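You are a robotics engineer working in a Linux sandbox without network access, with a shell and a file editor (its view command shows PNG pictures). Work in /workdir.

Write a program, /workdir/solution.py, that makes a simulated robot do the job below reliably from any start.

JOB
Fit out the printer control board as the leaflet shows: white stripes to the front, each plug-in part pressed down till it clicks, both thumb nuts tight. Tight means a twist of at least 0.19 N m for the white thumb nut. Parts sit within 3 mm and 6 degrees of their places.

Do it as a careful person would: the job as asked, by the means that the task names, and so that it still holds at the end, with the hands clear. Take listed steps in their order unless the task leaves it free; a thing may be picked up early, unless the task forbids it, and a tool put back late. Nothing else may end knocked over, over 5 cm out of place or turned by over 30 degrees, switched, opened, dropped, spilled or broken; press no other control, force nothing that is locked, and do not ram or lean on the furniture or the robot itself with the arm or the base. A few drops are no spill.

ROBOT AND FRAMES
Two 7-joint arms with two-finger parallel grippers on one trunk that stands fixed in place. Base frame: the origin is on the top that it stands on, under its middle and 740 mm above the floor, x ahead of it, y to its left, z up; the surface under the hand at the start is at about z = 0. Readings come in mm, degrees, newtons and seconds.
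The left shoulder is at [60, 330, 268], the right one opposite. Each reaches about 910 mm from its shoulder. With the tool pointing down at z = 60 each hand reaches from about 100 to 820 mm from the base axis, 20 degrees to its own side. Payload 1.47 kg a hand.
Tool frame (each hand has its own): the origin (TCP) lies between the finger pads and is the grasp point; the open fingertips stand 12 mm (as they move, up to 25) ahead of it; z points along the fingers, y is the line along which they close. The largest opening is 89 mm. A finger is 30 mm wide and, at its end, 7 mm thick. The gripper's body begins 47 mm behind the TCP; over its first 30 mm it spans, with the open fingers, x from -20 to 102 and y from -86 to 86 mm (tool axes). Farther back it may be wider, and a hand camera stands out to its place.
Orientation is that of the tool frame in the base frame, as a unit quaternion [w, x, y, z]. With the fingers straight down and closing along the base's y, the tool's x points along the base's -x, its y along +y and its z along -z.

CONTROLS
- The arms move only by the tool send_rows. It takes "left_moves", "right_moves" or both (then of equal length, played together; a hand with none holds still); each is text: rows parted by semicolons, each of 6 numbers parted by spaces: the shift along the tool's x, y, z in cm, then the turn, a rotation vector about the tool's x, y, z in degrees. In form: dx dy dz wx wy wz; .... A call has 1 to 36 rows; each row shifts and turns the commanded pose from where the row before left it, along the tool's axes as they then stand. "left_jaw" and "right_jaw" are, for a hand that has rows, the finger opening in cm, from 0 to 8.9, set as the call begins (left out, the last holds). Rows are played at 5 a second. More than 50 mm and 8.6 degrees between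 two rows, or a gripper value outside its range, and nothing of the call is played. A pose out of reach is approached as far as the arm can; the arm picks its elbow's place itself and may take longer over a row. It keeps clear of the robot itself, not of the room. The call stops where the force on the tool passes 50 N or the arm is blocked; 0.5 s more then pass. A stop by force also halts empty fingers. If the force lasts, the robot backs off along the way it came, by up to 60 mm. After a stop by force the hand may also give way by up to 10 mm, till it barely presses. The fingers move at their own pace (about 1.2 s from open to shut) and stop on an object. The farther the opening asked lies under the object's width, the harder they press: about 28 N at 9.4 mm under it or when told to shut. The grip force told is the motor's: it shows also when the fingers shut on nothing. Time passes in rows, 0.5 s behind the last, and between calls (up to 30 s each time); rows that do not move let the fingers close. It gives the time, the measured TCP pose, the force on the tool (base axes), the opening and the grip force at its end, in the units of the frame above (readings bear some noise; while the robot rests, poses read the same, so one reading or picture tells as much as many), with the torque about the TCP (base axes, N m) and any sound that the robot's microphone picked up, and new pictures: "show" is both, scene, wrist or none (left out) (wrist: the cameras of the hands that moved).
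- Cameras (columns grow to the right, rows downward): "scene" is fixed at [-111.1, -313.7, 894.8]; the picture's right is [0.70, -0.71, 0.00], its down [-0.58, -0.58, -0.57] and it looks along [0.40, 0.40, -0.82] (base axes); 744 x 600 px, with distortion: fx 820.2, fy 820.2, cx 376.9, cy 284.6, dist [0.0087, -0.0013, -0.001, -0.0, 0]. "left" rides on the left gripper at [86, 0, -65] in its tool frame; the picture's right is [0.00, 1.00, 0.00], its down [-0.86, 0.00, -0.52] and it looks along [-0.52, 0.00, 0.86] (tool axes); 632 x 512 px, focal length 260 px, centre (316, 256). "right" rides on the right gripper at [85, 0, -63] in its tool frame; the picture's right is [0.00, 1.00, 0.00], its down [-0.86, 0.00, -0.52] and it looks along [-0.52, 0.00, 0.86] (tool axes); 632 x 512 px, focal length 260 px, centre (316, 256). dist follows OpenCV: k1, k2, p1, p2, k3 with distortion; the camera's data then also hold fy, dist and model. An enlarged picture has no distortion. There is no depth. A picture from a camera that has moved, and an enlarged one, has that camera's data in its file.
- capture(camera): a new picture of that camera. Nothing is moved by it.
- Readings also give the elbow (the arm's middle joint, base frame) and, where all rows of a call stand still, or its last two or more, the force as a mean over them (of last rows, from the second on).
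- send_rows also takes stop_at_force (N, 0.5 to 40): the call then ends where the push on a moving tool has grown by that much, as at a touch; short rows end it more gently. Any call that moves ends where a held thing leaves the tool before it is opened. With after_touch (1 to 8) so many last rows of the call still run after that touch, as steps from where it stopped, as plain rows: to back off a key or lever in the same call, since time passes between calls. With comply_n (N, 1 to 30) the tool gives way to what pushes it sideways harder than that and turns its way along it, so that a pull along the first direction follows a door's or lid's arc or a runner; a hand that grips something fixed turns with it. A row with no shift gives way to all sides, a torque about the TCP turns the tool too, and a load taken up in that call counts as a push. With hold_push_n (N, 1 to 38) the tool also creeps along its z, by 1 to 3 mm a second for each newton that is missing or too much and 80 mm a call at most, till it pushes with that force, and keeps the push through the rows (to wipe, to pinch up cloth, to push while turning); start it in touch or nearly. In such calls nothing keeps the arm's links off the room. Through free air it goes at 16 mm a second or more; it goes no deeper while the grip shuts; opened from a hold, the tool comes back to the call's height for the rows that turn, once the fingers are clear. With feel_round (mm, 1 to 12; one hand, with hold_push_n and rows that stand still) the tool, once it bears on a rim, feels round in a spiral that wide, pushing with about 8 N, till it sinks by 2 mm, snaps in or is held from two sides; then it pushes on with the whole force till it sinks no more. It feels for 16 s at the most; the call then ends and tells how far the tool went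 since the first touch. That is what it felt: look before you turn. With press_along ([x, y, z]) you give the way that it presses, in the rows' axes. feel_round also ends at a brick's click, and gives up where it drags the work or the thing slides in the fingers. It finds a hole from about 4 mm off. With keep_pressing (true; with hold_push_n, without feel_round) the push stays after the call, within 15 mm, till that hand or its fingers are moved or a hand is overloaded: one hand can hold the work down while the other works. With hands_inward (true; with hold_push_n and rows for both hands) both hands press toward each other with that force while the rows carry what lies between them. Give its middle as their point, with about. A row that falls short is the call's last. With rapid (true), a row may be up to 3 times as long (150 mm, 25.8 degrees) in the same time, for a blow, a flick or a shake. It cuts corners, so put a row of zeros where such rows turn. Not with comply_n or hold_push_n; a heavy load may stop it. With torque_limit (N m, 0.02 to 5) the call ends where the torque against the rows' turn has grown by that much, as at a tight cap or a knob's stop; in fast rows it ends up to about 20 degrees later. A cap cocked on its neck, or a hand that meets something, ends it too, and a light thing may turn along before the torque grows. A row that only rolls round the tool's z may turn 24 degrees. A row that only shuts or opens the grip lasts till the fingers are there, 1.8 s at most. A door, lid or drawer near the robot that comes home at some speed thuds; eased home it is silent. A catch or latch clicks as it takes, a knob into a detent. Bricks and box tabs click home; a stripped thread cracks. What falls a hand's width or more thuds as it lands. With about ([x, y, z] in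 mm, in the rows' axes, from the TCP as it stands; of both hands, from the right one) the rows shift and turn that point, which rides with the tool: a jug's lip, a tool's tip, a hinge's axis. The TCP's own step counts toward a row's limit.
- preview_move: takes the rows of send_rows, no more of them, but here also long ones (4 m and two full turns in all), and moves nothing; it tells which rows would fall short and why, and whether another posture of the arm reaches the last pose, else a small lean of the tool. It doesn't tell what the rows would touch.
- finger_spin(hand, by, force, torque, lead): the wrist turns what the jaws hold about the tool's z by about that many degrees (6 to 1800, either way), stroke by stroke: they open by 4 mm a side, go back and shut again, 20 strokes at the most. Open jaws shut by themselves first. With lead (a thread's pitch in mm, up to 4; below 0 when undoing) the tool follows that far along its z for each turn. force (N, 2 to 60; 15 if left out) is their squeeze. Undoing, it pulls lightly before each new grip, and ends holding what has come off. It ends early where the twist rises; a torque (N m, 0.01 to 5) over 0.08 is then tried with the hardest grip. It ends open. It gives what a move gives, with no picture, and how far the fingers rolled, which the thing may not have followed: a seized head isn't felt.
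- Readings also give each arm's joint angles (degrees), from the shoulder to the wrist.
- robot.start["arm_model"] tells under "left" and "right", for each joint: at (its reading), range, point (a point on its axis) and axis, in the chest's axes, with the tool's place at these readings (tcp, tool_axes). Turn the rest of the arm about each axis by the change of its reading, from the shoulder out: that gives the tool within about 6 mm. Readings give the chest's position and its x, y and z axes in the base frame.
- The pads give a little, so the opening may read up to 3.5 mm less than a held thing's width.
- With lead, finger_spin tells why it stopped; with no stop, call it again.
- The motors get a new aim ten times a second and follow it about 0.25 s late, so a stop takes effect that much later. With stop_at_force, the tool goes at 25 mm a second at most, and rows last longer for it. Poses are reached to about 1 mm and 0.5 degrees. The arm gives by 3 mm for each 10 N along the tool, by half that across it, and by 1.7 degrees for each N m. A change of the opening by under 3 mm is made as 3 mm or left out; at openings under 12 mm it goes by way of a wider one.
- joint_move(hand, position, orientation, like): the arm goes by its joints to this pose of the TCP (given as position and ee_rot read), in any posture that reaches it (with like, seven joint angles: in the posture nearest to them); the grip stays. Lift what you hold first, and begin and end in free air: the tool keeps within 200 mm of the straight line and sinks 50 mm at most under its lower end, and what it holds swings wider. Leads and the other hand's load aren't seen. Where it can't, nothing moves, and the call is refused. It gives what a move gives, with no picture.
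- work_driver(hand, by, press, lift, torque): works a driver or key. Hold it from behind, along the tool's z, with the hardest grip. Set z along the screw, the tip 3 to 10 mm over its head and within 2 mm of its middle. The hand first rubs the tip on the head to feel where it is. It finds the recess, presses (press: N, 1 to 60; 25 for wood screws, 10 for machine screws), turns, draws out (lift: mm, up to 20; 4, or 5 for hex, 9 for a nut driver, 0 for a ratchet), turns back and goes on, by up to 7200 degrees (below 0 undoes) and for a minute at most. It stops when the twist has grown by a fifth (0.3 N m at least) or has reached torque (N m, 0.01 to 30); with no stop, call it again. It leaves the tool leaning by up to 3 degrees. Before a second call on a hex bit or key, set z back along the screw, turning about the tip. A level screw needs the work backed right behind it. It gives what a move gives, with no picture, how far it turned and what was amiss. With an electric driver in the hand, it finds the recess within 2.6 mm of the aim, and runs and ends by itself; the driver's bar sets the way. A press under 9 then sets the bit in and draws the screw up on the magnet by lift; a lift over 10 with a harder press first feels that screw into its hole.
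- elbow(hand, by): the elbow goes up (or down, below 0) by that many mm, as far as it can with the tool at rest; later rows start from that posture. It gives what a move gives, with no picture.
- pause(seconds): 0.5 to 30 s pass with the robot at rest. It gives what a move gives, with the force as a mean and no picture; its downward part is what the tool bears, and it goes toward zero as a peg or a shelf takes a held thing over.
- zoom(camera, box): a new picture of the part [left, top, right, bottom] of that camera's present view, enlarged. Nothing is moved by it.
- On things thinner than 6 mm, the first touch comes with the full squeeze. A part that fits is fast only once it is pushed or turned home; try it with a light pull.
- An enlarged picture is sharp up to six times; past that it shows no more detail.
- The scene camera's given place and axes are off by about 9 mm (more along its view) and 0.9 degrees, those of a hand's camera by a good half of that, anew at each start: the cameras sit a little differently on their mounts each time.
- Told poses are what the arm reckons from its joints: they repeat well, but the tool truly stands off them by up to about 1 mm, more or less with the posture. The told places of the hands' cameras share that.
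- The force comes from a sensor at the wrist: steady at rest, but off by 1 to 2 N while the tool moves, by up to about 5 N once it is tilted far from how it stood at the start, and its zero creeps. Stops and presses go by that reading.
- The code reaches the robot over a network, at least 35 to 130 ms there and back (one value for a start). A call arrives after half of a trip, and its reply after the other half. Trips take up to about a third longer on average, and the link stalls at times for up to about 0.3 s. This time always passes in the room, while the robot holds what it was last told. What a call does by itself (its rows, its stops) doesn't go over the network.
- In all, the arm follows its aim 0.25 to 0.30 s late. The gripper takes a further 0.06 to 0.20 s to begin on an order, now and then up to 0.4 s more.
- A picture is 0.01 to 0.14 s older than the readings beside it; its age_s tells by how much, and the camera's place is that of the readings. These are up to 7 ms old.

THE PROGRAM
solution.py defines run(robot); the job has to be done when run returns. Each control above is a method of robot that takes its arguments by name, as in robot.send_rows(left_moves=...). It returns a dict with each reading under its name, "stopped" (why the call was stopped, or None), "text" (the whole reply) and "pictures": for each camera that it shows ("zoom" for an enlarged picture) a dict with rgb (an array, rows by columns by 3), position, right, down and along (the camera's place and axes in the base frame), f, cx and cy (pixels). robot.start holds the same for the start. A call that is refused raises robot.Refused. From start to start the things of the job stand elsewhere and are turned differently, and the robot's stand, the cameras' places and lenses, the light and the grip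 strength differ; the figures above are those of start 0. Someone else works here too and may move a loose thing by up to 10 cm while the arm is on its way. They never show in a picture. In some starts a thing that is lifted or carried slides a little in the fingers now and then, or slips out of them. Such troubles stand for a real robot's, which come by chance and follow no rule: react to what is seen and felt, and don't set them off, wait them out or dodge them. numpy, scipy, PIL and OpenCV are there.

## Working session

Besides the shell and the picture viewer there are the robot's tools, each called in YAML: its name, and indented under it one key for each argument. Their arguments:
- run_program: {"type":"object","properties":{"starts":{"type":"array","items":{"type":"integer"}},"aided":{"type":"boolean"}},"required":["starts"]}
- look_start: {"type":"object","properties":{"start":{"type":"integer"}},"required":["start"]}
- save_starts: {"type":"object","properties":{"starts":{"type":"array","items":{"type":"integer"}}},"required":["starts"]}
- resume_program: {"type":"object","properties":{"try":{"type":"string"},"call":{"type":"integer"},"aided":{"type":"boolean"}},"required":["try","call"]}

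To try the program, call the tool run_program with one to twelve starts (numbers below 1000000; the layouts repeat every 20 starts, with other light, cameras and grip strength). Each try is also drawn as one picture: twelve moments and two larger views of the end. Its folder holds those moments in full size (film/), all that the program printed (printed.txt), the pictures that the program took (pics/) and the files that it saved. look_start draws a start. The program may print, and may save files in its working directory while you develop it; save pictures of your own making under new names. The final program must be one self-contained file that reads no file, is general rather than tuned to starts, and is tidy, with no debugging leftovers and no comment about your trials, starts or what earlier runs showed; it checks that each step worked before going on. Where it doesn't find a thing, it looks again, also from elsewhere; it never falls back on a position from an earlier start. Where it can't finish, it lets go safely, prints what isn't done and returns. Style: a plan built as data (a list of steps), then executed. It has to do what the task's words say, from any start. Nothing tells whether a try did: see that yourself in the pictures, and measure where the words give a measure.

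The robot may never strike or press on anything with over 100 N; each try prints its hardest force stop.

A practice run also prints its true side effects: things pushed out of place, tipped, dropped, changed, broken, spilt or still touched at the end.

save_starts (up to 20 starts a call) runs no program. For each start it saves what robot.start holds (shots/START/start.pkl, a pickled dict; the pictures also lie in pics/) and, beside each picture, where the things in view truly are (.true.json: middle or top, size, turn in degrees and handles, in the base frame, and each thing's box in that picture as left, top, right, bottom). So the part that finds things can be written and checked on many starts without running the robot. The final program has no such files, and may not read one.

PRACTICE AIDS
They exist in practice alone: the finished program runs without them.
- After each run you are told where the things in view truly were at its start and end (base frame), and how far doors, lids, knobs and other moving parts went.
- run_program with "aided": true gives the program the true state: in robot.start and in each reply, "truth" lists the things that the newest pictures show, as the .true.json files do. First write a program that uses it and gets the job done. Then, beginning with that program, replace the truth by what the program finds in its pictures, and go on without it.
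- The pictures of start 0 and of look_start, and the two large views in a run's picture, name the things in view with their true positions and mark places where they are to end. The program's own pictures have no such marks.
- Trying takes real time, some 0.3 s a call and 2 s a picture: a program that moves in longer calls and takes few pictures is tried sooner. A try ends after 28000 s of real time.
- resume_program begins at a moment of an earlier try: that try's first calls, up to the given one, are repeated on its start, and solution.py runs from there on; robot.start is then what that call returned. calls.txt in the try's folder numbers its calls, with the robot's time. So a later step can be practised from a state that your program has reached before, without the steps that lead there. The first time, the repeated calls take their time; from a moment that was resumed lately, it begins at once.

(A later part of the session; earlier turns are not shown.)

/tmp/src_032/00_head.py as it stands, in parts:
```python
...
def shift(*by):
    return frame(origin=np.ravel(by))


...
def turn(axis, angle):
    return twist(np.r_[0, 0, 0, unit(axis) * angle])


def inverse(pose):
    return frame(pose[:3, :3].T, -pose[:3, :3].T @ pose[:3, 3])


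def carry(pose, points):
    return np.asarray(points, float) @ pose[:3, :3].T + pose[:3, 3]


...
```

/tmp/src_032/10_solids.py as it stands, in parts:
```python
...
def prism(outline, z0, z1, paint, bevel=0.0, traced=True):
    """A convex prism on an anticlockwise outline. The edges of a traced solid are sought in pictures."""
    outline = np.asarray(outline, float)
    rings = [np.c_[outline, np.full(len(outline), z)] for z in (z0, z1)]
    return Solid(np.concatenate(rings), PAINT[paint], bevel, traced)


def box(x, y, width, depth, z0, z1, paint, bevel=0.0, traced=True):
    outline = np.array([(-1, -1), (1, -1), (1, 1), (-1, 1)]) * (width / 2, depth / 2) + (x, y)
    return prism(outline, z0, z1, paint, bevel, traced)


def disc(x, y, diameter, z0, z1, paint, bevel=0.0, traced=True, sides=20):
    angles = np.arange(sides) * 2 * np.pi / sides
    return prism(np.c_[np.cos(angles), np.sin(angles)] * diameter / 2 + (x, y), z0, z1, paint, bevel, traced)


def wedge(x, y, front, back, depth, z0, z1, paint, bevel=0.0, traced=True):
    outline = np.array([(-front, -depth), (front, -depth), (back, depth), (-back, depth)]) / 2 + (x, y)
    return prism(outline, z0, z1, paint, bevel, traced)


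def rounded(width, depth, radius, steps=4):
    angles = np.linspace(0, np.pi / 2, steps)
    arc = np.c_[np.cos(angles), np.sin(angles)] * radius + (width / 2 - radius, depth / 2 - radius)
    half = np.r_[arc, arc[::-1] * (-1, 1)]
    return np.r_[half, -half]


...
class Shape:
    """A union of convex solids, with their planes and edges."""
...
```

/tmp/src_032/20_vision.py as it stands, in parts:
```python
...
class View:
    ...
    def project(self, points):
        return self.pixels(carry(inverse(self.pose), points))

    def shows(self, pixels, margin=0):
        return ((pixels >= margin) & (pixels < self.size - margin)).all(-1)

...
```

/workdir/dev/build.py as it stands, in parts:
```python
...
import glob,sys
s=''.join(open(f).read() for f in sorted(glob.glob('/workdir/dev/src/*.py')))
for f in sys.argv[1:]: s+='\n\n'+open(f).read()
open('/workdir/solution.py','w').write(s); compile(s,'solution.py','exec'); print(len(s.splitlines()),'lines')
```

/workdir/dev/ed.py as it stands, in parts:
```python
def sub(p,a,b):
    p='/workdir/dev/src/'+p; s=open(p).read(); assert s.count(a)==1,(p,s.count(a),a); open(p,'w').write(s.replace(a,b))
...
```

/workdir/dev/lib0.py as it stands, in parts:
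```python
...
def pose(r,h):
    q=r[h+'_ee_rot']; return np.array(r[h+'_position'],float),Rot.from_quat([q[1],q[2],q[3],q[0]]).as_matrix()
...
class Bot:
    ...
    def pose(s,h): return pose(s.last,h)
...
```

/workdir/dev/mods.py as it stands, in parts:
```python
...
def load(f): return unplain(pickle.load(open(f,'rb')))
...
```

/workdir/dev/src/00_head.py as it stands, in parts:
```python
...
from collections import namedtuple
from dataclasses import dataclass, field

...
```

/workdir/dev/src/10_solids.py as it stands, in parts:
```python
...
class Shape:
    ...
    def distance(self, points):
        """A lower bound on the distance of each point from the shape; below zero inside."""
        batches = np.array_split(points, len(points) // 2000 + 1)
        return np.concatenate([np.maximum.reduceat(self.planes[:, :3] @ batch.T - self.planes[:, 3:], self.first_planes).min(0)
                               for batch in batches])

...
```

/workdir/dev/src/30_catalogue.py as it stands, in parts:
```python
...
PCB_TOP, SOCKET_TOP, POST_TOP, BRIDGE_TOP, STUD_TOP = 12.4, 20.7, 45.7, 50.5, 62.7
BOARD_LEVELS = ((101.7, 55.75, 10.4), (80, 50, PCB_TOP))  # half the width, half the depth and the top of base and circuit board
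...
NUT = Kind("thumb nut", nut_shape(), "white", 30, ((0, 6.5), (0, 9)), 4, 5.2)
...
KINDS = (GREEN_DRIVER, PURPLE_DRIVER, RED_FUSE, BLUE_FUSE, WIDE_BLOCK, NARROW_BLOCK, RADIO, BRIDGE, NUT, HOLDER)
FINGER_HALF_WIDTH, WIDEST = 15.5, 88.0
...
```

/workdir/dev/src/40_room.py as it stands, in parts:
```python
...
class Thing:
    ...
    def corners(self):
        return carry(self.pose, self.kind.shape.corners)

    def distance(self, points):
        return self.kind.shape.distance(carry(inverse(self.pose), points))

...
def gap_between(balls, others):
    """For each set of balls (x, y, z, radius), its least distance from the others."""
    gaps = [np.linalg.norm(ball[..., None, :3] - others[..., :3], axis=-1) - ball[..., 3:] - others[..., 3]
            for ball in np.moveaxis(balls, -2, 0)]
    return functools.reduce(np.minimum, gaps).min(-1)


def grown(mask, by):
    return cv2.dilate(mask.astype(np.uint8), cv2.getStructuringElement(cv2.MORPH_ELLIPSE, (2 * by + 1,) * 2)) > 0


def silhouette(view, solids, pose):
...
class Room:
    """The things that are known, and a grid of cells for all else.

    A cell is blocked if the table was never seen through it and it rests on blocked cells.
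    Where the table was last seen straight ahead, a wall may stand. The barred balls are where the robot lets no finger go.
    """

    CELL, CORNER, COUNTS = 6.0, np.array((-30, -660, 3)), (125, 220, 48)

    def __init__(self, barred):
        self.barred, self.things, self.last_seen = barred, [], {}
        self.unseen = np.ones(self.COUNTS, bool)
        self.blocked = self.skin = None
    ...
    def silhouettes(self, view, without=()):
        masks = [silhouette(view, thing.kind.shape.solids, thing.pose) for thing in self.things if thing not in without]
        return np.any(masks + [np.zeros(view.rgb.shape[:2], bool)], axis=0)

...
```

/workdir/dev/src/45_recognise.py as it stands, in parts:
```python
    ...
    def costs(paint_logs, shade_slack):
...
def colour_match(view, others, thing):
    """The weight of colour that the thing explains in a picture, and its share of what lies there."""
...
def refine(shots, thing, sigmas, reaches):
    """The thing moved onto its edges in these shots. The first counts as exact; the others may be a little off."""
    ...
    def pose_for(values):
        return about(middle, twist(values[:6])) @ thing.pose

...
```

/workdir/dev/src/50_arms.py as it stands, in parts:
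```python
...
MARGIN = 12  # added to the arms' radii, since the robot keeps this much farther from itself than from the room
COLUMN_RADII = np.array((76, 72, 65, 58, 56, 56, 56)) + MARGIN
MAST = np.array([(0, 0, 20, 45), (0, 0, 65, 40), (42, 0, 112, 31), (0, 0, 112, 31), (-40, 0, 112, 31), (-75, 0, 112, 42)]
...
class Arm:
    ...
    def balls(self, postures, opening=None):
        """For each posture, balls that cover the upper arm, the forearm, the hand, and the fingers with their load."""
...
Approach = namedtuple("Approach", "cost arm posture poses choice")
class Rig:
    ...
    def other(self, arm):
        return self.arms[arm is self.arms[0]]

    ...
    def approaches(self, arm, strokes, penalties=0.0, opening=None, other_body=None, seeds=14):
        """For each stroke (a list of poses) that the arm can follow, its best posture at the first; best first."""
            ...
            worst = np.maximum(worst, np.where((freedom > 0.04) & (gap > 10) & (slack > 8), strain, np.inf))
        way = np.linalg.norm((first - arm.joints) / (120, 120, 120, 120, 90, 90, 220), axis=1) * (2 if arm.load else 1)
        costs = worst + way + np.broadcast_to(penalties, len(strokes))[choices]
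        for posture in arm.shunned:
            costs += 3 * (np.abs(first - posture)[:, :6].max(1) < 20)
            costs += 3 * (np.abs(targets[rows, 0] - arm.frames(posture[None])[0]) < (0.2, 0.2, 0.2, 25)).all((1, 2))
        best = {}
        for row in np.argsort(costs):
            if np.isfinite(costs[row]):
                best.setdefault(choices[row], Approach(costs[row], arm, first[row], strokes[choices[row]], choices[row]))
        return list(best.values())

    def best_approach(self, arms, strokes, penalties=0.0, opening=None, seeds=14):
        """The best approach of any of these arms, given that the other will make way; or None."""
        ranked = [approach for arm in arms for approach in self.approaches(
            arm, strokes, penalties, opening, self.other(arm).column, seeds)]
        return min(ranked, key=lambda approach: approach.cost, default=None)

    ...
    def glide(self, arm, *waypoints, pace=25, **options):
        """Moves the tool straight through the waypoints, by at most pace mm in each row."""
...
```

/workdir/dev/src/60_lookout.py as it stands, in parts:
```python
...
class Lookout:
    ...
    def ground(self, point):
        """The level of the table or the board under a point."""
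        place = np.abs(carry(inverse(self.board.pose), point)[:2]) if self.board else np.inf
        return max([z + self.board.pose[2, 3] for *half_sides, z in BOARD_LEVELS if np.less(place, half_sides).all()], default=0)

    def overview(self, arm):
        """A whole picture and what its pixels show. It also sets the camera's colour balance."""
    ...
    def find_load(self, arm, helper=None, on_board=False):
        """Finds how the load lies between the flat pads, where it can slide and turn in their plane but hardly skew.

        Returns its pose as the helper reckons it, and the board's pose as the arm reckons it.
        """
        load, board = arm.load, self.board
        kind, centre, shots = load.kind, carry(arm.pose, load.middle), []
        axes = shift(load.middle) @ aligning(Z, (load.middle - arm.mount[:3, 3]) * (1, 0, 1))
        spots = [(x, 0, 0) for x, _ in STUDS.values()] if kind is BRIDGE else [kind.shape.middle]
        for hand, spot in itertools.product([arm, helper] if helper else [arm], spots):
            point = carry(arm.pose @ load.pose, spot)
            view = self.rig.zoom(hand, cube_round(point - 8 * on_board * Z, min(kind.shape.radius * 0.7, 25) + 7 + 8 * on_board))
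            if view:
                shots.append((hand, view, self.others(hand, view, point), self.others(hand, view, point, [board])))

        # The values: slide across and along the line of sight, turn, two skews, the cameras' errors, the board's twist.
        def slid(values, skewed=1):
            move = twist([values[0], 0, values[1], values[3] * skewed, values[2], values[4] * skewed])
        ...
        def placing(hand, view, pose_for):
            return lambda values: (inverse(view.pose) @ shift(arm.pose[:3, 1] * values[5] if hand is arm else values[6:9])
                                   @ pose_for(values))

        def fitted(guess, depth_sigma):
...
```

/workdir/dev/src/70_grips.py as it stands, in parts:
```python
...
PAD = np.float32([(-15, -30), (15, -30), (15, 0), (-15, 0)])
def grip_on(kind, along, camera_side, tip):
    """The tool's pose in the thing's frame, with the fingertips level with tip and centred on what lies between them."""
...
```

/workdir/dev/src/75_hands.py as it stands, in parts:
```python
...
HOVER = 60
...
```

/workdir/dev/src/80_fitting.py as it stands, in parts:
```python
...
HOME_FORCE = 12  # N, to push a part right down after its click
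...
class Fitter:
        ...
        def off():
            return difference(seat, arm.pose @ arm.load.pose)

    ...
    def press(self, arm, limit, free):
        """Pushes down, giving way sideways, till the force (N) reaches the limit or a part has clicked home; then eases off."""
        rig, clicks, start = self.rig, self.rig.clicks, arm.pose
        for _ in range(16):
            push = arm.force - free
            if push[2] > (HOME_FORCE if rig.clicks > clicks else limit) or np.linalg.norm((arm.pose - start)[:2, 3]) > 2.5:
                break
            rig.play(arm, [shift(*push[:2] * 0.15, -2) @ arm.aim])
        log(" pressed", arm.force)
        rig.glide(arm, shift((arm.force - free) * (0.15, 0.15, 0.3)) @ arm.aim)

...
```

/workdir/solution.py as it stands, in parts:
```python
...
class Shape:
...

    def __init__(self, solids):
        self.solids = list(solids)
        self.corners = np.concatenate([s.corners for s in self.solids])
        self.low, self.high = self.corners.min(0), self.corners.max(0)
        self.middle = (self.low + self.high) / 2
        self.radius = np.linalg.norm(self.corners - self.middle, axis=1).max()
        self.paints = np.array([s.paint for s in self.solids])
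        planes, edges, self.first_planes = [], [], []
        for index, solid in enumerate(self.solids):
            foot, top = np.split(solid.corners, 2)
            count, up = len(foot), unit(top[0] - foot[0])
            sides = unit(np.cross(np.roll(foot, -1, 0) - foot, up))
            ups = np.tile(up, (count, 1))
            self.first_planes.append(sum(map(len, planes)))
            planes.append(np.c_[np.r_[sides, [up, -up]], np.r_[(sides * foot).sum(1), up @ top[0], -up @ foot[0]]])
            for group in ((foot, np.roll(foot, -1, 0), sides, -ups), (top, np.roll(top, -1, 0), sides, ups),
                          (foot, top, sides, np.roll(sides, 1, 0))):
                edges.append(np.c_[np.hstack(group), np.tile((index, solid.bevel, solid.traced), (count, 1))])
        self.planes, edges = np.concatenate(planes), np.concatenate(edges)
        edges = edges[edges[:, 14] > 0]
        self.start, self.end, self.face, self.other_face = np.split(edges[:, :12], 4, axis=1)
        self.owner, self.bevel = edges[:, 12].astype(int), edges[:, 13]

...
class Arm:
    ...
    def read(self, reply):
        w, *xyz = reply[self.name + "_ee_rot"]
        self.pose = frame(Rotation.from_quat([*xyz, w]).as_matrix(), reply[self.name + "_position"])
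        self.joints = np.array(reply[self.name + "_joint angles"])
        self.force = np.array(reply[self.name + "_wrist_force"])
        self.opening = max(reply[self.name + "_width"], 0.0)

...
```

View /workdir/runs/051_start44/film.png

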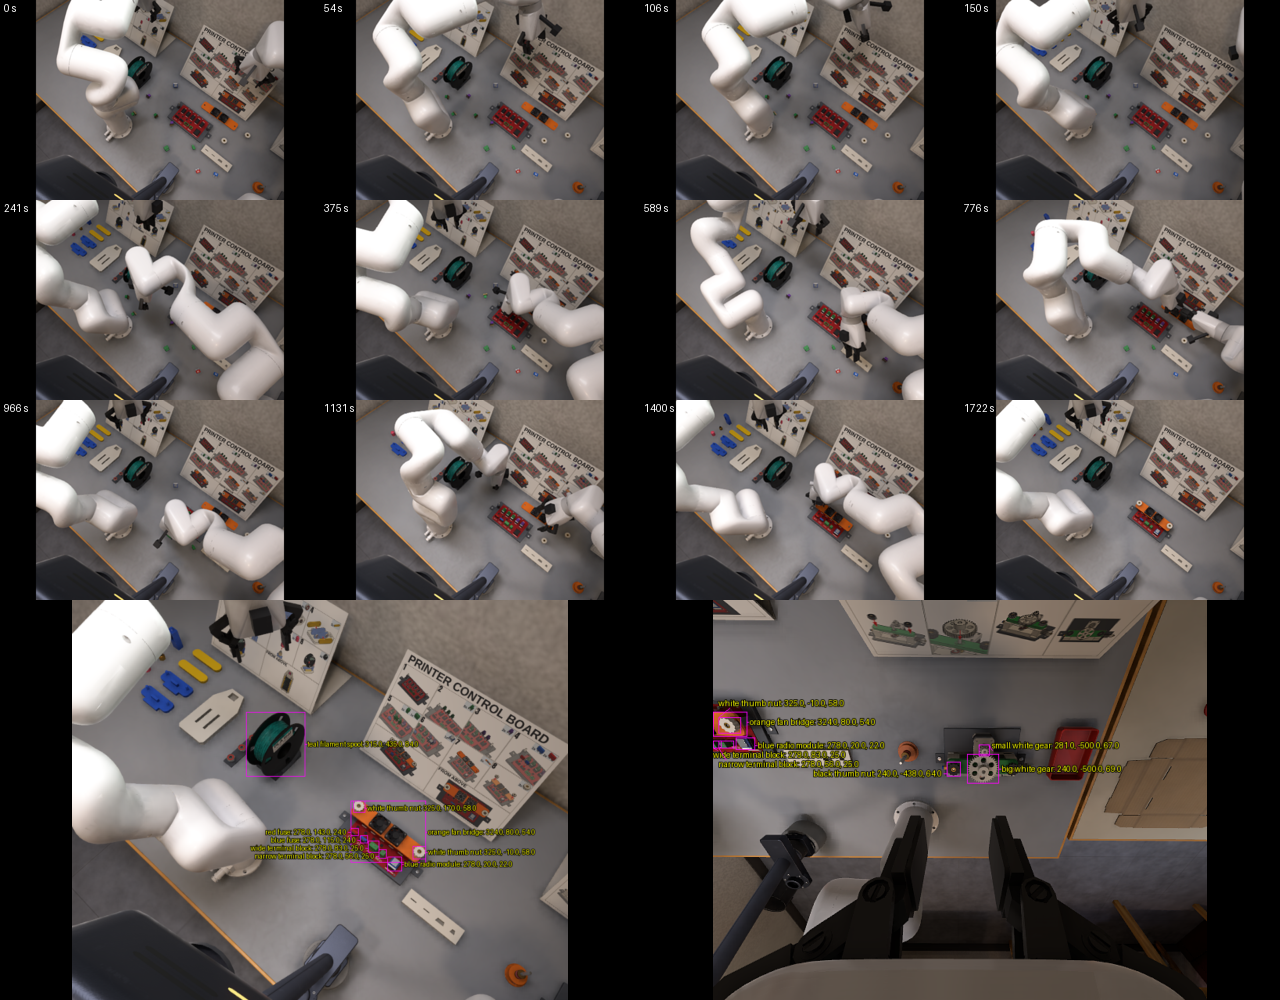

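```bash
cd /workdir; ls runs | head -12; ls runs/001*/pics runs/002*/pics 2>/dev/null | head -60; ls dev
```

```text
002_start0
003_start0
004_start0
005_start0
006_start0
006_start3
007_start12
007_start15
007_start4
008_start15
008_start18
008_start4
runs/002_start0/pics:
000_left.json
000_left.png
000_right.json
000_right.png
000_scene.json
000_scene.png
001_zoom.json
001_zoom.png
002_zoom.json
002_zoom.png
003_zoom.json
003_zoom.png
004_zoom.json
004_zoom.png
005_zoom.json
005_zoom.png
006_zoom.json
006_zoom.png
007_zoom.json
007_zoom.png
008_zoom.json
008_zoom.png
009_zoom.json
009_zoom.png
010_zoom.json
010_zoom.png
__pycache__
ba0.npy
ba0.py
board_fit.pkl
build.py
chk_survey.py
ed.py
ev_rec.py
fit_board.py
fit_parts.py
fit_parts2.py
kin0.py
leaf.py
lg.sh
lg2.sh
lib0.py
mods.py
mont.py
raw.py
res.sh
show.py
src
t1.py
t10.py
t11.py
t12.py
t13.py
t14.py
t15.py
t16.py
t17.py
t18.py
t19.py
t2.py
t20.py
t21.py
t22.py
t3.py
t4.py
t5.py
t6.py
t7.py
t8.py
t9.py
tab.py
tr.sh
x_debug.py
x_survey.py
x_test.py
```

```bash
cd /workdir; cat dev/leaf.py | head -40; cat dev/mont.py; python3 dev/mont.py view/a.png 4 0.5 runs/002_start0/pics/0*_zoom.png
```

```text
import sys; sys.path.insert(0,'/workdir/dev')
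from mods import *
ims=[]
for f in sorted(glob.glob('runs/020_start*/dump/*leaflet*')):
    v=load(f)[0]
    if v is None: continue
    im=(v.rgb*1.0).clip(0,255).astype('u1'); cv2.putText(im,f[9:17],(4,20),0,.55,(255,255,0),2); ims.append(im)
sheet(ims[:6],3)
import sys
from PIL import Image, ImageDraw
import os
out=sys.argv[1]; cols=int(sys.argv[2]); sc=float(sys.argv[3]); fs=sys.argv[4:]
ims=[Image.open(f).convert('RGB') for f in fs]
ims=[i.resize((int(i.width*sc),int(i.height*sc)),Image.LANCZOS) if sc!=1 else i for i in ims]
w=max(i.width for i in ims); h=max(i.height for i in ims)
rows=(len(ims)+cols-1)//cols
M=Image.new('RGB',(w*cols,h*rows))
for k,i in enumerate(ims):
    d=ImageDraw.Draw(i); n=os.path.basename(fs[k])[:-4]; d.rectangle([0,0,6*len(n)+4,12],fill='black'); d.text((2,0),n,fill='yellow')
    M.paste(i,((k%cols)*w,(k//cols)*h))
M.save(out)
```

View /workdir/view/a.png

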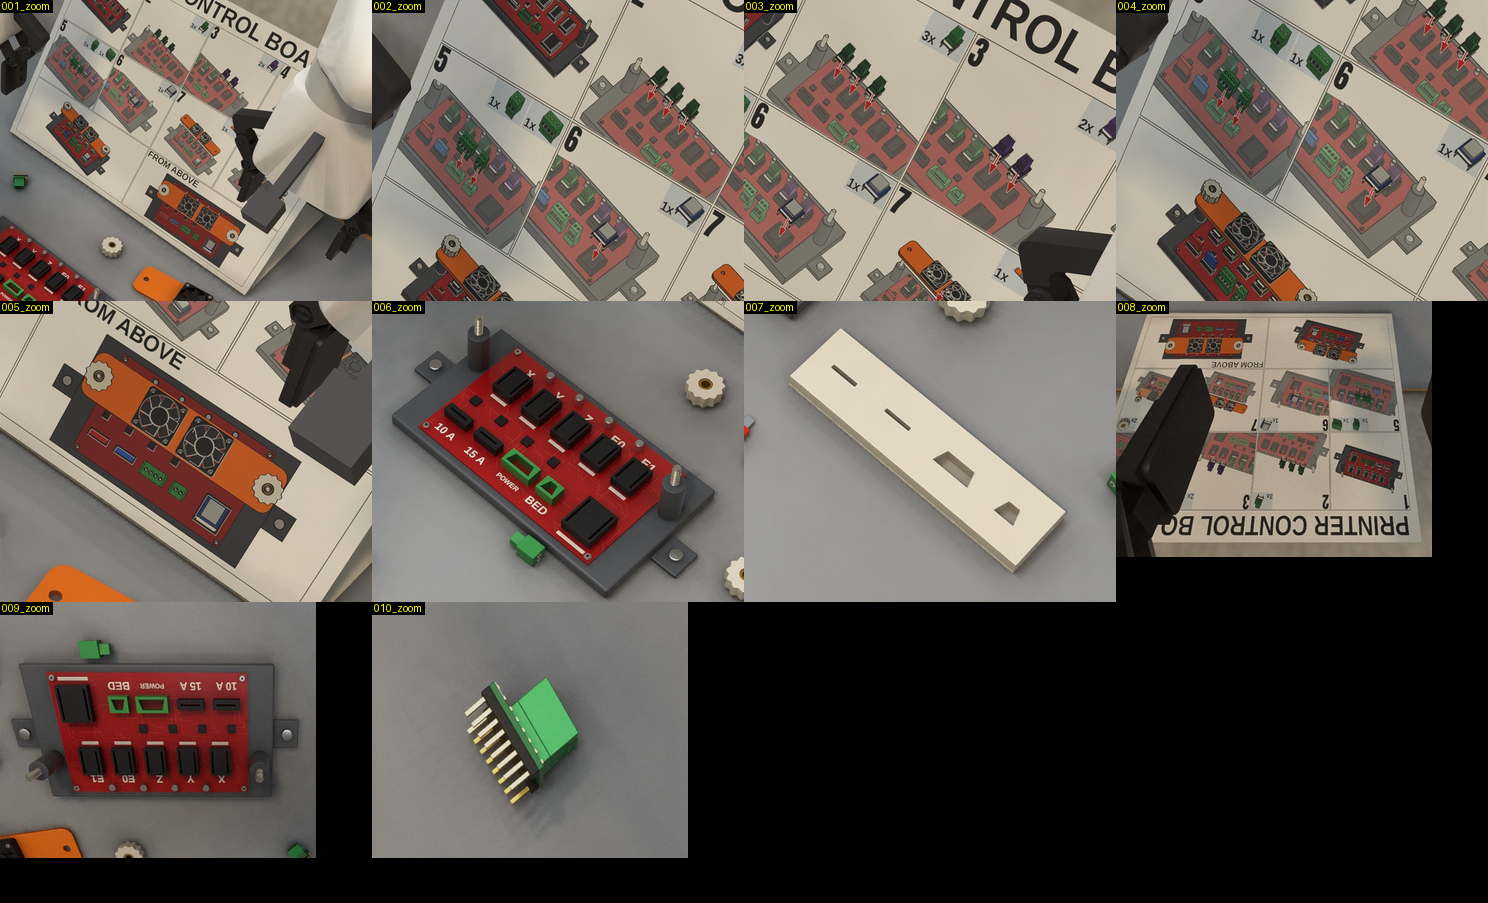

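```bash
cd /workdir; cat > dev/final.py <<'E'
"""python3 dev/final.py [out] -> the source without dev statements, with a tidiness check"""
import ast,glob,sys,re,collections
s=''.join(open(f).read() for f in sorted(glob.glob('/workdir/dev/src/*.py')))
def is_log(n): return isinstance(n,ast.Expr) and isinstance(n.value,ast.Call) and getattr(n.value.func,'id','')=='log'
drop=set()
for n in ast.walk(ast.parse(s)):
    if is_log(n) or isinstance(n,ast.If) and not n.orelse and all(map(is_log,n.body)): drop|=set(range(n.lineno,n.end_lineno+1))
s=''.join(l for i,l in enumerate(s.splitlines(True),1) if i not in drop and not l.rstrip().endswith('# dev'))
tree=ast.parse(s); out=sys.argv[1] if len(sys.argv)>1 else '/workdir/solution.py'; open(out,'w').write(s)
used=collections.Counter()
for n in ast.walk(tree):
    if isinstance(n,ast.Name) and isinstance(n.ctx,ast.Load): used[n.id]+=1
    if isinstance(n,ast.Attribute) and isinstance(n.ctx,ast.Load): used[n.attr]+=1
import builtins,symtable
for n in ast.walk(tree):
    if isinstance(n,(ast.FunctionDef,ast.ClassDef)) and not used[n.name] and n.name not in('run','__init__'): print('unused def',n.name)
    if isinstance(n,ast.alias) and not used[n.asname or n.name]: print('unused import',n.name)
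    if isinstance(n,ast.Attribute) and isinstance(n.ctx,ast.Store) and not used[n.attr]: print('unused attr',n.attr,n.lineno)
    if isinstance(n,ast.Name) and isinstance(n.ctx,ast.Store) and not used[n.id] and n.id!='_': print('unused name',n.id,n.lineno)
    if isinstance(n,ast.FunctionDef):
        loads={m.id for m in ast.walk(n) if isinstance(m,ast.Name) and isinstance(m.ctx,ast.Load)}
        stores={m.id for m in ast.walk(n) if isinstance(m,ast.Name) and isinstance(m.ctx,ast.Store)}|{a.arg for a in n.args.args}
        for v in stores-loads-{'_','self'}: print('unused local',n.name,v)
top=symtable.symtable(s,'s','exec'); G={x.get_name() for x in top.get_symbols() if x.is_assigned() or x.is_imported()}|set(dir(builtins))
def walk(t):
    for x in t.get_symbols():
        if x.is_global() and x.is_referenced() and x.get_name() not in G: print('undefined',t.get_name(),x.get_name())
    for c in t.get_children(): walk(c)
walk(top)
print(len(s.splitlines()),'lines;',sum(len(l)>120 for l in s.splitlines()),'over 120;',re.findall(r'\b(?:log|dump|mark|open)\(',re.sub(r'np\.log','',s)))
E
python3 dev/final.py /tmp/f.py; grep -n '.\{121,\}' dev/src/*.py | grep -v 'log("' | sed 's/dev.src.//'
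```

```text
unused import field
unused local tighten count
2208 lines; 59 over 120; []
10_solids.py:88:        return np.concatenate([np.maximum.reduceat(self.planes[:, :3] @ batch.T - self.planes[:, 3:], self.first_planes).min(0)
20_vision.py:59:    """Samples of the visible borders between paints; of pins, few or none. Placings lead from a shape's frame to the camera's."""
30_catalogue.py:6:BOARD_LEVELS = ((101.7, 55.75, 10.4), (80, 50, PCB_TOP))  # half the width, half the depth and the top of base and circuit board
30_catalogue.py:23:    solids = [box(0, 0, 2 * base_x, 2 * base_y, 0, base_top, "slate", 1), box(0, 0, 2 * pcb_x, 2 * pcb_y, base_top, PCB_TOP, "pcb")]
30_catalogue.py:33:        solids += [disc(x, y, 15.9, base_top, POST_TOP, "slate", 0.5), disc(x, y, 6, POST_TOP, STUD_TOP, "pale", 0.5, sides=12),
30_catalogue.py:62:    return Shape([box(0, 0, 19, 5.2, 6.4, 18.95, paint, 0.65)] + [box(x, 0, 5, 0.9, 0, 6.4, "pale") for x in (-4.7, 4.7)])
30_catalogue.py:67:    solids = [box(0, 0, width, 12.45, 8.2, 23.1, "green", 0.6), wedge(0, 0, width - 1.7, width - 6.2, 7.7, 0, 8.2, "green", 0.6)]
30_catalogue.py:69:        solids += [disc(x, 0, 3.6, 23.1, 23.3, "pale", traced=False, sides=8), box(x, -6.23, 3.4, 0.02, 11.8, 17, "black")]
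30_catalogue.py:120:NARROW_BLOCK = Kind("narrow terminal block", terminal_shape(11.9), "green", 360, ((3.5, 15.5),), 13, 8.2, (90, 180, 270))
30_catalogue.py:122:BRIDGE = Kind("fan bridge", bridge_shape(), "orange", 180, ((0, 6.5), (0, 9.5), (-22, 6.5), (22, 6.5)), 0, STUD_TOP - POST_TOP)
30_catalogue.py:142:    layers = (prism(rounded(30, 40, 3) + (0, 21.3), 0, 2, "black"), prism(rounded(32, 42, 5) + (0, 20.8), 2, 6.9, "black", 0.3),
40_room.py:30:        return np.mean(other.distance(carry(self.pose, cores)) < -0.5) > 0.2 or np.linalg.norm(self.middle - other.middle) < 8
40_room.py:95:    Where the table was last seen straight ahead, a wall may stand. The barred balls are where the robot lets no finger go.
40_room.py:144:        return tuple(np.clip(((points - self.CORNER) / self.CELL).round().astype(int), 0, np.subtract(self.COUNTS, 1)).T)
40_room.py:190:        return min(self.clearance(balls, without, floor=-100).min(), gap_between(balls.reshape(-1, 1, 4), self.barred).min())
45_recognise.py:55:            pixels = np.argwhere((patches[window] == index) & mask[window])[:, ::-1] + (window[1].start, window[0].start)
45_recognise.py:68:    return [kind for kind in KINDS if spot.paint in kind.colours and least_length(kind) < spot.length < 3.6 * kind.shape.radius]
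45_recognise.py:112:    rgb = cv2.remap(view.blurred(max(round(stride * 0.5), 1) / 2), grid, None, cv2.INTER_LINEAR, borderMode=cv2.BORDER_REPLICATE)
45_recognise.py:197:    """The thing of one of these kinds that explains the shots best near a point, or None. Ground gives a place's level."""
50_arms.py:7:MAST = np.array([(0, 0, 20, 45), (0, 0, 65, 40), (42, 0, 112, 31), (0, 0, 112, 31), (-40, 0, 112, 31), (-75, 0, 112, 42)]
50_arms.py:15:                    (4, 0, 0, 0, 0, -130, -10, 0, 46), (4, 0, 0, 0, 0, -200, 0, 0, 50), (4, 0, 0, 0, -5, -260, 0, 0, 52),
50_arms.py:82:        links = [np.dstack([points[:, link[:, 0]] - self.side * link[:, 1:8] @ axes, np.tile(link[:, 8] + MARGIN, (len(tools), 1))])
50_arms.py:144:        first = self.random.uniform((-160, -60, -70, 60, -150, -40, -170), (160, 40, 70, 170, 150, 110, 170), (len(targets), 7))
50_arms.py:158:            strain = np.maximum([(25 - slack) / 8, (0.2 - freedom) * 20, (480 - elbow) / 60, (35 - gap) / 10, (bend - 162) / 3,
50_arms.py:169:                best.setdefault(choices[row], Approach(costs[row], arm, first[row], strokes[choices[row]], choices[row]))
60_lookout.py:39:        return max([z + self.board.pose[2, 3] for *half_sides, z in BOARD_LEVELS if np.less(place, half_sides).all()], default=0)
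60_lookout.py:77:            if thing not in self.room.things or outline.sum() < 20 or not view.shows(view.project(thing.middle), 10) or overview.hidden[outline].mean() > 0.3:
60_lookout.py:99:            masks[name] &= ~grown(silhouette(view, alike, self.board.pose) if sought and sought.colours.startswith(name) else board, 3)
60_lookout.py:117:            table = table | mask & room.silhouettes(view, unconfirmed + [thing for thing in room.things if name not in thing.kind.colours])
60_lookout.py:196:            approach = rig.best_approach([arm for arm in rig.arms if not arm.load], strokes, np.repeat((0, 1.5), 3), WIDEST)
60_lookout.py:203:        things = [thing for thing in self.room.things if thing.kind is kind and not thing.fixed and thing.quality > LIKELY]
60_lookout.py:226:            return refine(shots, Thing(thing.kind, thing.pose @ turn(Z, angle)), (0.7, 0.7, 0.7, 2, 2, 2), (2, 1.2, 0.7, 0.5))
60_lookout.py:228:        found = max(map(turned, range(0, NUT.period, 5) if thing.kind is NUT else (0,)), key=lambda tried: tried.quality)
60_lookout.py:236:        """Brings the other hand's camera to where it sees the arm's load from another side. Returns that arm, or None."""
60_lookout.py:256:            view = self.rig.zoom(hand, cube_round(point - 8 * on_board * Z, min(kind.shape.radius * 0.7, 25) + 7 + 8 * on_board))
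60_lookout.py:269:            return lambda values: (inverse(view.pose) @ shift(arm.pose[:3, 1] * values[5] if hand is arm else values[6:9])
60_lookout.py:276:                sights += [Sight(view, BOARD.shape, placing(hand, view, board_pose), others + [(kind.shape, sight.placing(np.zeros(15)))])
60_lookout.py:279:            fit = fit_edges(sights, (3, depth_sigma, 5, skew, skew, 0.4, *[0.7] * 6, 0.2, 0.2, 0.2), (3, 2, 1.2, 0.7, 0.5, 0.4))
60_lookout.py:281:            found.weight = sum(colour_match(sight.view, sight.others, Thing(kind, sight.view.pose @ sight.placing(fit.values)))[0]
60_lookout.py:286:        tries = [fitted(load.pose @ turn(Z, angle), 3 if helper else 0.25) for angle in (0, *kind.twins * (not on_board))]
70_grips.py:10:    """The tool's pose in the thing's frame, with the fingertips level with tip and centred on what lies between them."""
70_grips.py:16:            spans.append((corners[:, 1].min(), corners[:, 1].max(), cv2.intersectConvexConvex(outline, PAD - np.float32((0, 1.2)))[0]))
70_grips.py:39:            grips.append(grip_on(kind, along, camera_side, side * depth + Z * kind.waist + camera_side * FINGER_HALF_WIDTH))
70_grips.py:48:    """A medley of grips, to take a thing to where it can be gripped better. The more askew, the less one counts on it."""
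70_grips.py:59:        grip = grip_on(kind, along, camera_side, tip + up * ((kind.shape.corners @ up).min() + 1.3 + abs(height) - lowest))
75_hands.py:96:        """Drags the thing, takes it in any grip at all, or pushes it; after a miss, in another order. False if none will do."""
75_hands.py:123:            fingers, hand = (placed_balls((thing.pose @ grip.tool)[None], balls(grip.width + 12))[0] for balls in (finger_balls, hand_balls))
75_hands.py:128:        return [shifts[index, gains[index].argmax(), :3] for index in np.argsort(-gains.max(1)) if gains[index].max() > 0.3]
75_hands.py:156:            poses = (shift(step) @ tool for step in [*np.linspace(0 * by, by, int(np.linalg.norm(by) // 10) + 2), Z * 12])
75_hands.py:184:            if astray or rig.glide(arm, shift(leg - Z * sink) @ arm.aim, pace=4, stop_at_force=15 if drags else 8)["stopped"]:
75_hands.py:216:        ranked = poses and rig.approaches(arm, strokes, [cost for cost, _ in poses], other_body=rig.other(arm).column, seeds=6)
75_hands.py:245:        parts = [shift(x, y, z) @ turn(Z, 90 - 90 * taker.side + yaw) @ turn(X, tilt) @ turn(Y, roll) @ axes @ shift(-middle)
80_fitting.py:22:        """An approach to a seat on the board, and the seat as the load is to be turned; None if the grip will not do."""
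80_fitting.py:27:        seats = [seat for seat in seats if finger_room(self.room, board.pose @ seat @ hold, arm.opening, 2.5, []) > -0.5]
80_fitting.py:28:        strokes = [[board.pose @ seat @ shift(0, 0, height) @ hold for height in (kind.depth + 55, 0)] for seat in seats]
80_fitting.py:89:        """Pushes down, giving way sideways, till the force (N) reaches the limit or a part has clicked home; then eases off."""
80_fitting.py:93:            if push[2] > (HOME_FORCE if rig.clicks > clicks else limit) or np.linalg.norm((arm.pose - start)[:2, 3]) > 2.5:
80_fitting.py:159:        nut = min((thing for thing in self.room.things if thing.kind is kind), key=lambda thing: np.linalg.norm(thing.middle - stud))
80_fitting.py:161:        strokes = [[shift(centre + Z * height) @ turn(Z, yaw) @ DOWN for height in (HOVER, 0)] for yaw in range(0, 360, 30)]
```

```bash
cd /workdir; cp -r dev/src dev/src_051; cat dev/ed.py; cat > /tmp/wrap.py <<'E'
import sys; sys.path.insert(0,'/workdir/dev')
from ed import *
def brk(f, before, after, indent):
    """break the line between two fragments"""
    sub(f, before+' '+after, before+'\n'+' '*indent+after)
sub('00_head.py','import dataclass, field','import dataclass')
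sub('10_solids.py','''        batches = np.array_split(points, len(points) // 2000 + 1)
        return np.concatenate([np.maximum.reduceat(self.planes[:, :3] @ batch.T - self.planes[:, 3:], self.first_planes).min(0)
                               for batch in batches])''','''        batches = np.array_split(points, len(points) // 2000 + 1)
        heights = (self.planes[:, :3] @ batch.T - self.planes[:, 3:] for batch in batches)
        return np.concatenate([np.maximum.reduceat(height, self.first_planes).min(0) for height in heights])''')
sub('20_vision.py','''; of pins, few or none. Placings lead from a shape's frame to the camera's."""''','''; of pins, few or none.

    A placing leads from a shape's frame to the camera's.
    """''')
f='30_catalogue.py'
sub(f,'''BOARD_LEVELS = ((101.7, 55.75, 10.4), (80, 50, PCB_TOP))  # half the width, half the depth and the top of base and circuit board''','''BOARD_LEVELS = ((101.7, 55.75, 10.4), (80, 50, PCB_TOP))  # base and circuit board: half width, half depth, top''')
brk(f,'base_top, "slate", 1),','box(0, 0, 2 * pcb_x',14)
brk(f,'POST_TOP, "slate", 0.5),','disc(x, y, 6,',19)
sub(f,'''    return Shape([box(0, 0, 19, 5.2, 6.4, 18.95, paint, 0.65)] + [box(x, 0, 5, 0.9, 0, 6.4, "pale") for x in (-4.7, 4.7)])''','''    blades = [box(x, 0, 5, 0.9, 0, 6.4, "pale") for x in (-4.7, 4.7)]
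    return Shape([box(0, 0, 19, 5.2, 6.4, 18.95, paint, 0.65)] + blades)''')
brk(f,'23.1, "green", 0.6),','wedge(',14)
brk(f,'traced=False, sides=8),','box(x, -6.23',19)
brk(f,'((3.5, 15.5),), 13, 8.2,','(90, 180, 270))',20)
brk(f,'(22, 6.5)), 0,','STUD_TOP - POST_TOP)',14)
brk(f,'0, 2, "black"),','prism(rounded(32',14)
f='40_room.py'
sub(f,'''        return np.mean(other.distance(carry(self.pose, cores)) < -0.5) > 0.2 or np.linalg.norm(self.middle - other.middle) < 8''','''        inside = other.distance(carry(self.pose, cores)) < -0.5
        return inside.mean() > 0.2 or np.linalg.norm(self.middle - other.middle) < 8''')
sub(f,'''    A cell is blocked if the table was never seen through it and it rests on blocked cells.
    Where the table was last seen straight ahead, a wall may stand. The barred balls are where the robot lets no finger go.''','''    A cell is blocked if the table was never seen through it and it rests on blocked cells. Beyond the farthest
    free cells a wall may stand. The barred balls are where the robot lets no finger go.''')
sub(f,'''        return tuple(np.clip(((points - self.CORNER) / self.CELL).round().astype(int), 0, np.subtract(self.COUNTS, 1)).T)''','''        cells = ((points - self.CORNER) / self.CELL).round().astype(int)
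        return tuple(np.clip(cells, 0, np.subtract(self.COUNTS, 1)).T)''')
brk(f,'floor=-100).min(),','gap_between(balls.reshape',19)
f='45_recognise.py'
sub(f,'''            pixels = np.argwhere((patches[window] == index) & mask[window])[:, ::-1] + (window[1].start, window[0].start)''','''            patch = (patches[window] == index) & mask[window]
            pixels = np.argwhere(patch)[:, ::-1] + (window[1].start, window[0].start)''')
brk(f,'return [kind for kind in KINDS','if spot.paint in',12)
brk(f,'grid, None, cv2.INTER_LINEAR,','borderMode=cv2.BORDER_REPLICATE)',20)
sub(f,'''near a point, or None. Ground gives a place's level."""''','''near a point, or None.

    ground(place) is the level on which a thing would lie there.
    """''')
f='50_arms.py'
sub(f,'''(0, 0, 112, 31), (-40, 0, 112, 31), (-75, 0, 112, 42)]
                + [(27''','''(0, 0, 112, 31), (-40, 0, 112, 31),
                 (-75, 0, 112, 42)] + [(27''')
sub(f,'''(4, 0, 0, 0, 0, -200, 0, 0, 50), (4, 0, 0, 0, -5, -260, 0, 0, 52),
                    (4, 0, 0, 0, -58''','''(4, 0, 0, 0, 0, -200, 0, 0, 50),
                    (4, 0, 0, 0, -5, -260, 0, 0, 52), (4, 0, 0, 0, -58''')
sub(f,''' @ axes, np.tile(link[:, 8] + MARGIN, (len(tools), 1))])
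                 for link''',''' @ axes,
                            np.tile(link[:, 8] + MARGIN, (len(tools), 1))]) for link''')
sub(f,'''self.random.uniform((-160, -60, -70, 60, -150, -40, -170), (160, 40, 70, 170, 150, 110, 170), (len(targets), 7))''','''self.random.uniform(*EASY_POSTURES, (len(targets), 7))''')
sub(f,'''COLUMN_RADII = np''','''EASY_POSTURES = (-160, -60, -70, 60, -150, -40, -170), (160, 40, 70, 170, 150, 110, 170)  # each joint from, to
COLUMN_RADII = np''')
sub(f,'''(35 - gap) / 10, (bend - 162) / 3,
                                 (abs(upper_roll) - 60) / 20, (abs(fore_roll) - 120) / 20, (15 - wrist)''','''(35 - gap) / 10,
                                 (bend - 162) / 3, (abs(upper_roll) - 60) / 20, (abs(fore_roll) - 120) / 20,
                                 (15 - wrist)''')
sub(f,'''            if np.isfinite(costs[row]):
                best.setdefault(choices[row], Approach(costs[row], arm, first[row], strokes[choices[row]], choices[row]))''','''            choice = choices[row]
            if np.isfinite(costs[row]):
                best.setdefault(choice, Approach(costs[row], arm, first[row], strokes[choice], choice))''')
f='60_lookout.py'
sub(f,'''        return max([z + self.board.pose[2, 3] for *half_sides, z in BOARD_LEVELS if np.less(place, half_sides).all()], default=0)''','''        levels = [z + self.board.pose[2, 3] for *half_sides, z in BOARD_LEVELS if np.less(place, half_sides).all()]
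        return max(levels, default=0)''')
sub(f,'''            if thing not in self.room.things or outline.sum() < 20 or not view.shows(view.project(thing.middle), 10) or overview.hidden[outline].mean() > 0.3:''','''            in_view = outline.sum() >= 20 and view.shows(view.project(thing.middle), 10)
            if thing not in self.room.things or not in_view or overview.hidden[outline].mean() > 0.3:''')
sub(f,'''            masks[name] &= ~grown(silhouette(view, alike, self.board.pose) if sought and sought.colours.startswith(name) else board, 3)''','''            is_sought = sought and sought.colours.startswith(name)
            masks[name] &= ~grown(silhouette(view, alike, self.board.pose) if is_sought else board, 3)''')
sub(f,'''            table = table | mask & room.silhouettes(view, unconfirmed + [thing for thing in room.things if name not in thing.kind.colours])''','''            unlike = [thing for thing in room.things if name not in thing.kind.colours]
            table = table | mask & room.silhouettes(view, unconfirmed + unlike)''')
sub(f,'''            approach = rig.best_approach([arm for arm in rig.arms if not arm.load], strokes,''','''            free_arms = [arm for arm in rig.arms if not arm.load]
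            approach = rig.best_approach(free_arms, strokes,''')
brk(f,'things = [thing for thing in self.room.things','if thing.kind is kind and not thing.fixed',18)
sub(f,'''            return refine(shots, Thing(thing.kind, thing.pose @ turn(Z, angle)), (0.7''','''            guess = Thing(thing.kind, thing.pose @ turn(Z, angle))
            return refine(shots, guess, (0.7''')
sub(f,'''        found = max(map(turned, range(0, NUT.period, 5) if thing.kind is NUT else (0,)), key''','''        angles = range(0, NUT.period, 5) if thing.kind is NUT else (0,)
        found = max(map(turned, angles), key''')
sub(f,'''Brings the other hand's camera to where it sees the arm's load from another side. Returns that arm, or None.''','''Brings the other camera to where it sees the arm's load from another side. Returns that arm, or None.''')
sub(f,'''        for hand, spot in itertools.product([arm, helper] if helper else [arm], spots):''','''        half_side = min(kind.shape.radius * 0.7, 25) + 7 + 8 * on_board
        for hand, spot in itertools.product([arm, helper] if helper else [arm], spots):''')
sub(f,'''8 * on_board * Z, min(kind.shape.radius * 0.7, 25) + 7 + 8 * on_board))''','''8 * on_board * Z, half_side))''')
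sub(f,'''            return lambda values: (inverse(view.pose) @ shift(arm.pose[:3, 1] * values[5] if hand is arm else values[6:9])
                                   @ pose_for(values))''','''            return lambda values: inverse(view.pose) @ shift(
                arm.pose[:3, 1] * values[5] if hand is arm else values[6:9]) @ pose_for(values)''')
brk(f,'placing(hand, view, board_pose),','others + [(kind.shape',33)
brk(f,'0.2, 0.2, 0.2),','(3, 2, 1.2, 0.7, 0.5, 0.4))',28)
sub(f,'''            found.weight = sum(colour_match(sight.view, sight.others, Thing(kind, sight.view.pose @ sight.placing(fit.values)))[0]
                               for sight in sights[:len(shots)]) + 1''','''            found.weight = 1 + sum(colour_match(view, others, Thing(kind, view.pose @ placed(fit.values)))[0]
                                   for view, _, placed, others in sights[:len(shots)])''')
sub(f,'''        tries = [fitted(load.pose @ turn(Z, angle), 3 if helper else 0.25) for angle in (0, *kind.twins * (not on_board))]''','''        angles = (0,) if on_board else (0, *kind.twins)
        tries = [fitted(load.pose @ turn(Z, angle), 3 if helper else 0.25) for angle in angles]''')
f='70_grips.py'
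sub(f,'''The tool's pose in the thing's frame, with the fingertips level with tip and centred on what lies between them.''','''The tool's pose in the thing's frame, with the fingertips at tip's level and centred on what they enclose.''')
sub(f,'''            spans.append((corners[:, 1].min(), corners[:, 1].max(), cv2.intersectConvexConvex(outline, PAD - np.float32((0, 1.2)))[0]))''','''            covered = cv2.intersectConvexConvex(outline, PAD - np.float32((0, 1.2)))[0]
            spans.append((corners[:, 1].min(), corners[:, 1].max(), covered))''')
sub(f,'''            grips.append(grip_on(kind, along, camera_side, side * depth + Z * kind.waist + camera_side * FINGER_HALF_WIDTH))''','''            tip = side * depth + Z * kind.waist + camera_side * FINGER_HALF_WIDTH
            grips.append(grip_on(kind, along, camera_side, tip))''')
sub(f,'''A medley of grips, to take a thing to where it can be gripped better. The more askew, the less one counts on it.''','''A medley of grips, to take a thing to where it can be gripped better. Askew ones count for less.''')
sub(f,'''        grip = grip_on(kind, along, camera_side, tip + up * ((kind.shape.corners @ up).min() + 1.3 + abs(height) - lowest))''','''        lift = (kind.shape.corners @ up).min() + 1.3 + abs(height) - lowest
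        grip = grip_on(kind, along, camera_side, tip + up * lift)''')
f='75_hands.py'
sub(f,'''Drags the thing, takes it in any grip at all, or pushes it; after a miss, in another order. False if none will do.''','''Drags the thing, takes it in any grip, or pushes it; after a miss, in another order. False if none works.''')
brk(f,'balls(grip.width + 12))[0]','for balls in (finger_balls',29)
sub(f,'''        return [shifts[index, gains[index].argmax(), :3] for index in np.argsort(-gains.max(1)) if gains[index].max() > 0.3]''','''        return [shifts[index, gains[index].argmax(), :3]
                for index in np.argsort(-gains.max(1)) if gains[index].max() > 0.3]''')
sub(f,'''            poses = (shift(step) @ tool for step in [*np.linspace(0 * by, by, int(np.linalg.norm(by) // 10) + 2), Z * 12])
''','''            steps = [*np.linspace(0 * by, by, int(np.linalg.norm(by) // 10) + 2), Z * 12]
            poses = (shift(step) @ tool for step in steps)
''')
sub(f,'''            if astray or rig.glide(arm, shift(leg - Z * sink) @ arm.aim, pace=4, stop_at_force=15 if drags else 8)["stopped"]:''','''            goal = shift(leg - Z * sink) @ arm.aim
            if astray or rig.glide(arm, goal, pace=4, stop_at_force=15 if drags else 8)["stopped"]:''')
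sub(f,'''        ranked = poses and rig.approaches(arm, strokes, [cost for cost, _ in poses], other_body''','''        costs = [cost for cost, _ in poses]
        ranked = poses and rig.approaches(arm, strokes, costs, other_body''')
sub(f,''' @ turn(Y, roll) @ axes @ shift(-middle)
                 for x, y''',''' @ turn(Y, roll)
                 @ axes @ shift(-middle) for x, y''')
f='80_fitting.py'
sub(f,'''An approach to a seat on the board, and the seat as the load is to be turned; None if the grip will not do.''','''An approach to a seat on the board, and the seat as the load is to be turned; None if the grip won't do.''')
brk(f,'seats = [seat for seat in seats','if finger_room',17)
brk(f,'for height in (kind.depth + 55, 0)]','for seat in seats]',19)
sub(f,'''Pushes down, giving way sideways, till the force (N) reaches the limit or a part has clicked home; then eases off.''','''Pushes down, giving way sideways, up to a force (N) or till a part has clicked home; then eases off.''')
sub(f,'''            push = arm.force - free
            if push[2] > (HOME_FORCE if rig.clicks > clicks else limit) or np.linalg.norm((arm.pose - start)[:2, 3]) > 2.5:''','''            push, drift = arm.force - free, np.linalg.norm((arm.pose - start)[:2, 3])
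            if push[2] > (HOME_FORCE if rig.clicks > clicks else limit) or drift > 2.5:''')
sub(f,'''        nut = min((thing for thing in self.room.things if thing.kind is kind), key''','''        nuts = [thing for thing in self.room.things if thing.kind is kind]
        nut = min(nuts, key''')
brk(f,'for height in (HOVER, 0)]','for yaw in range(0, 360, 30)]',19)
E
python3 /tmp/wrap.py; python3 dev/final.py /tmp/f.py; grep -n '.\{121,\}' /tmp/f.py
```

```text
def sub(p,a,b):
    p='/workdir/dev/src/'+p; s=open(p).read(); assert s.count(a)==1,(p,s.count(a),a); open(p,'w').write(s.replace(a,b))
def span(p,a,b,new):
    p='/workdir/dev/src/'+p; s=open(p).read(); i=s.index(a); j=s.index(b,i) if b else len(s); open(p,'w').write(s[:i]+new+s[j:])
unused local tighten count
2255 lines; 0 over 120; []
```

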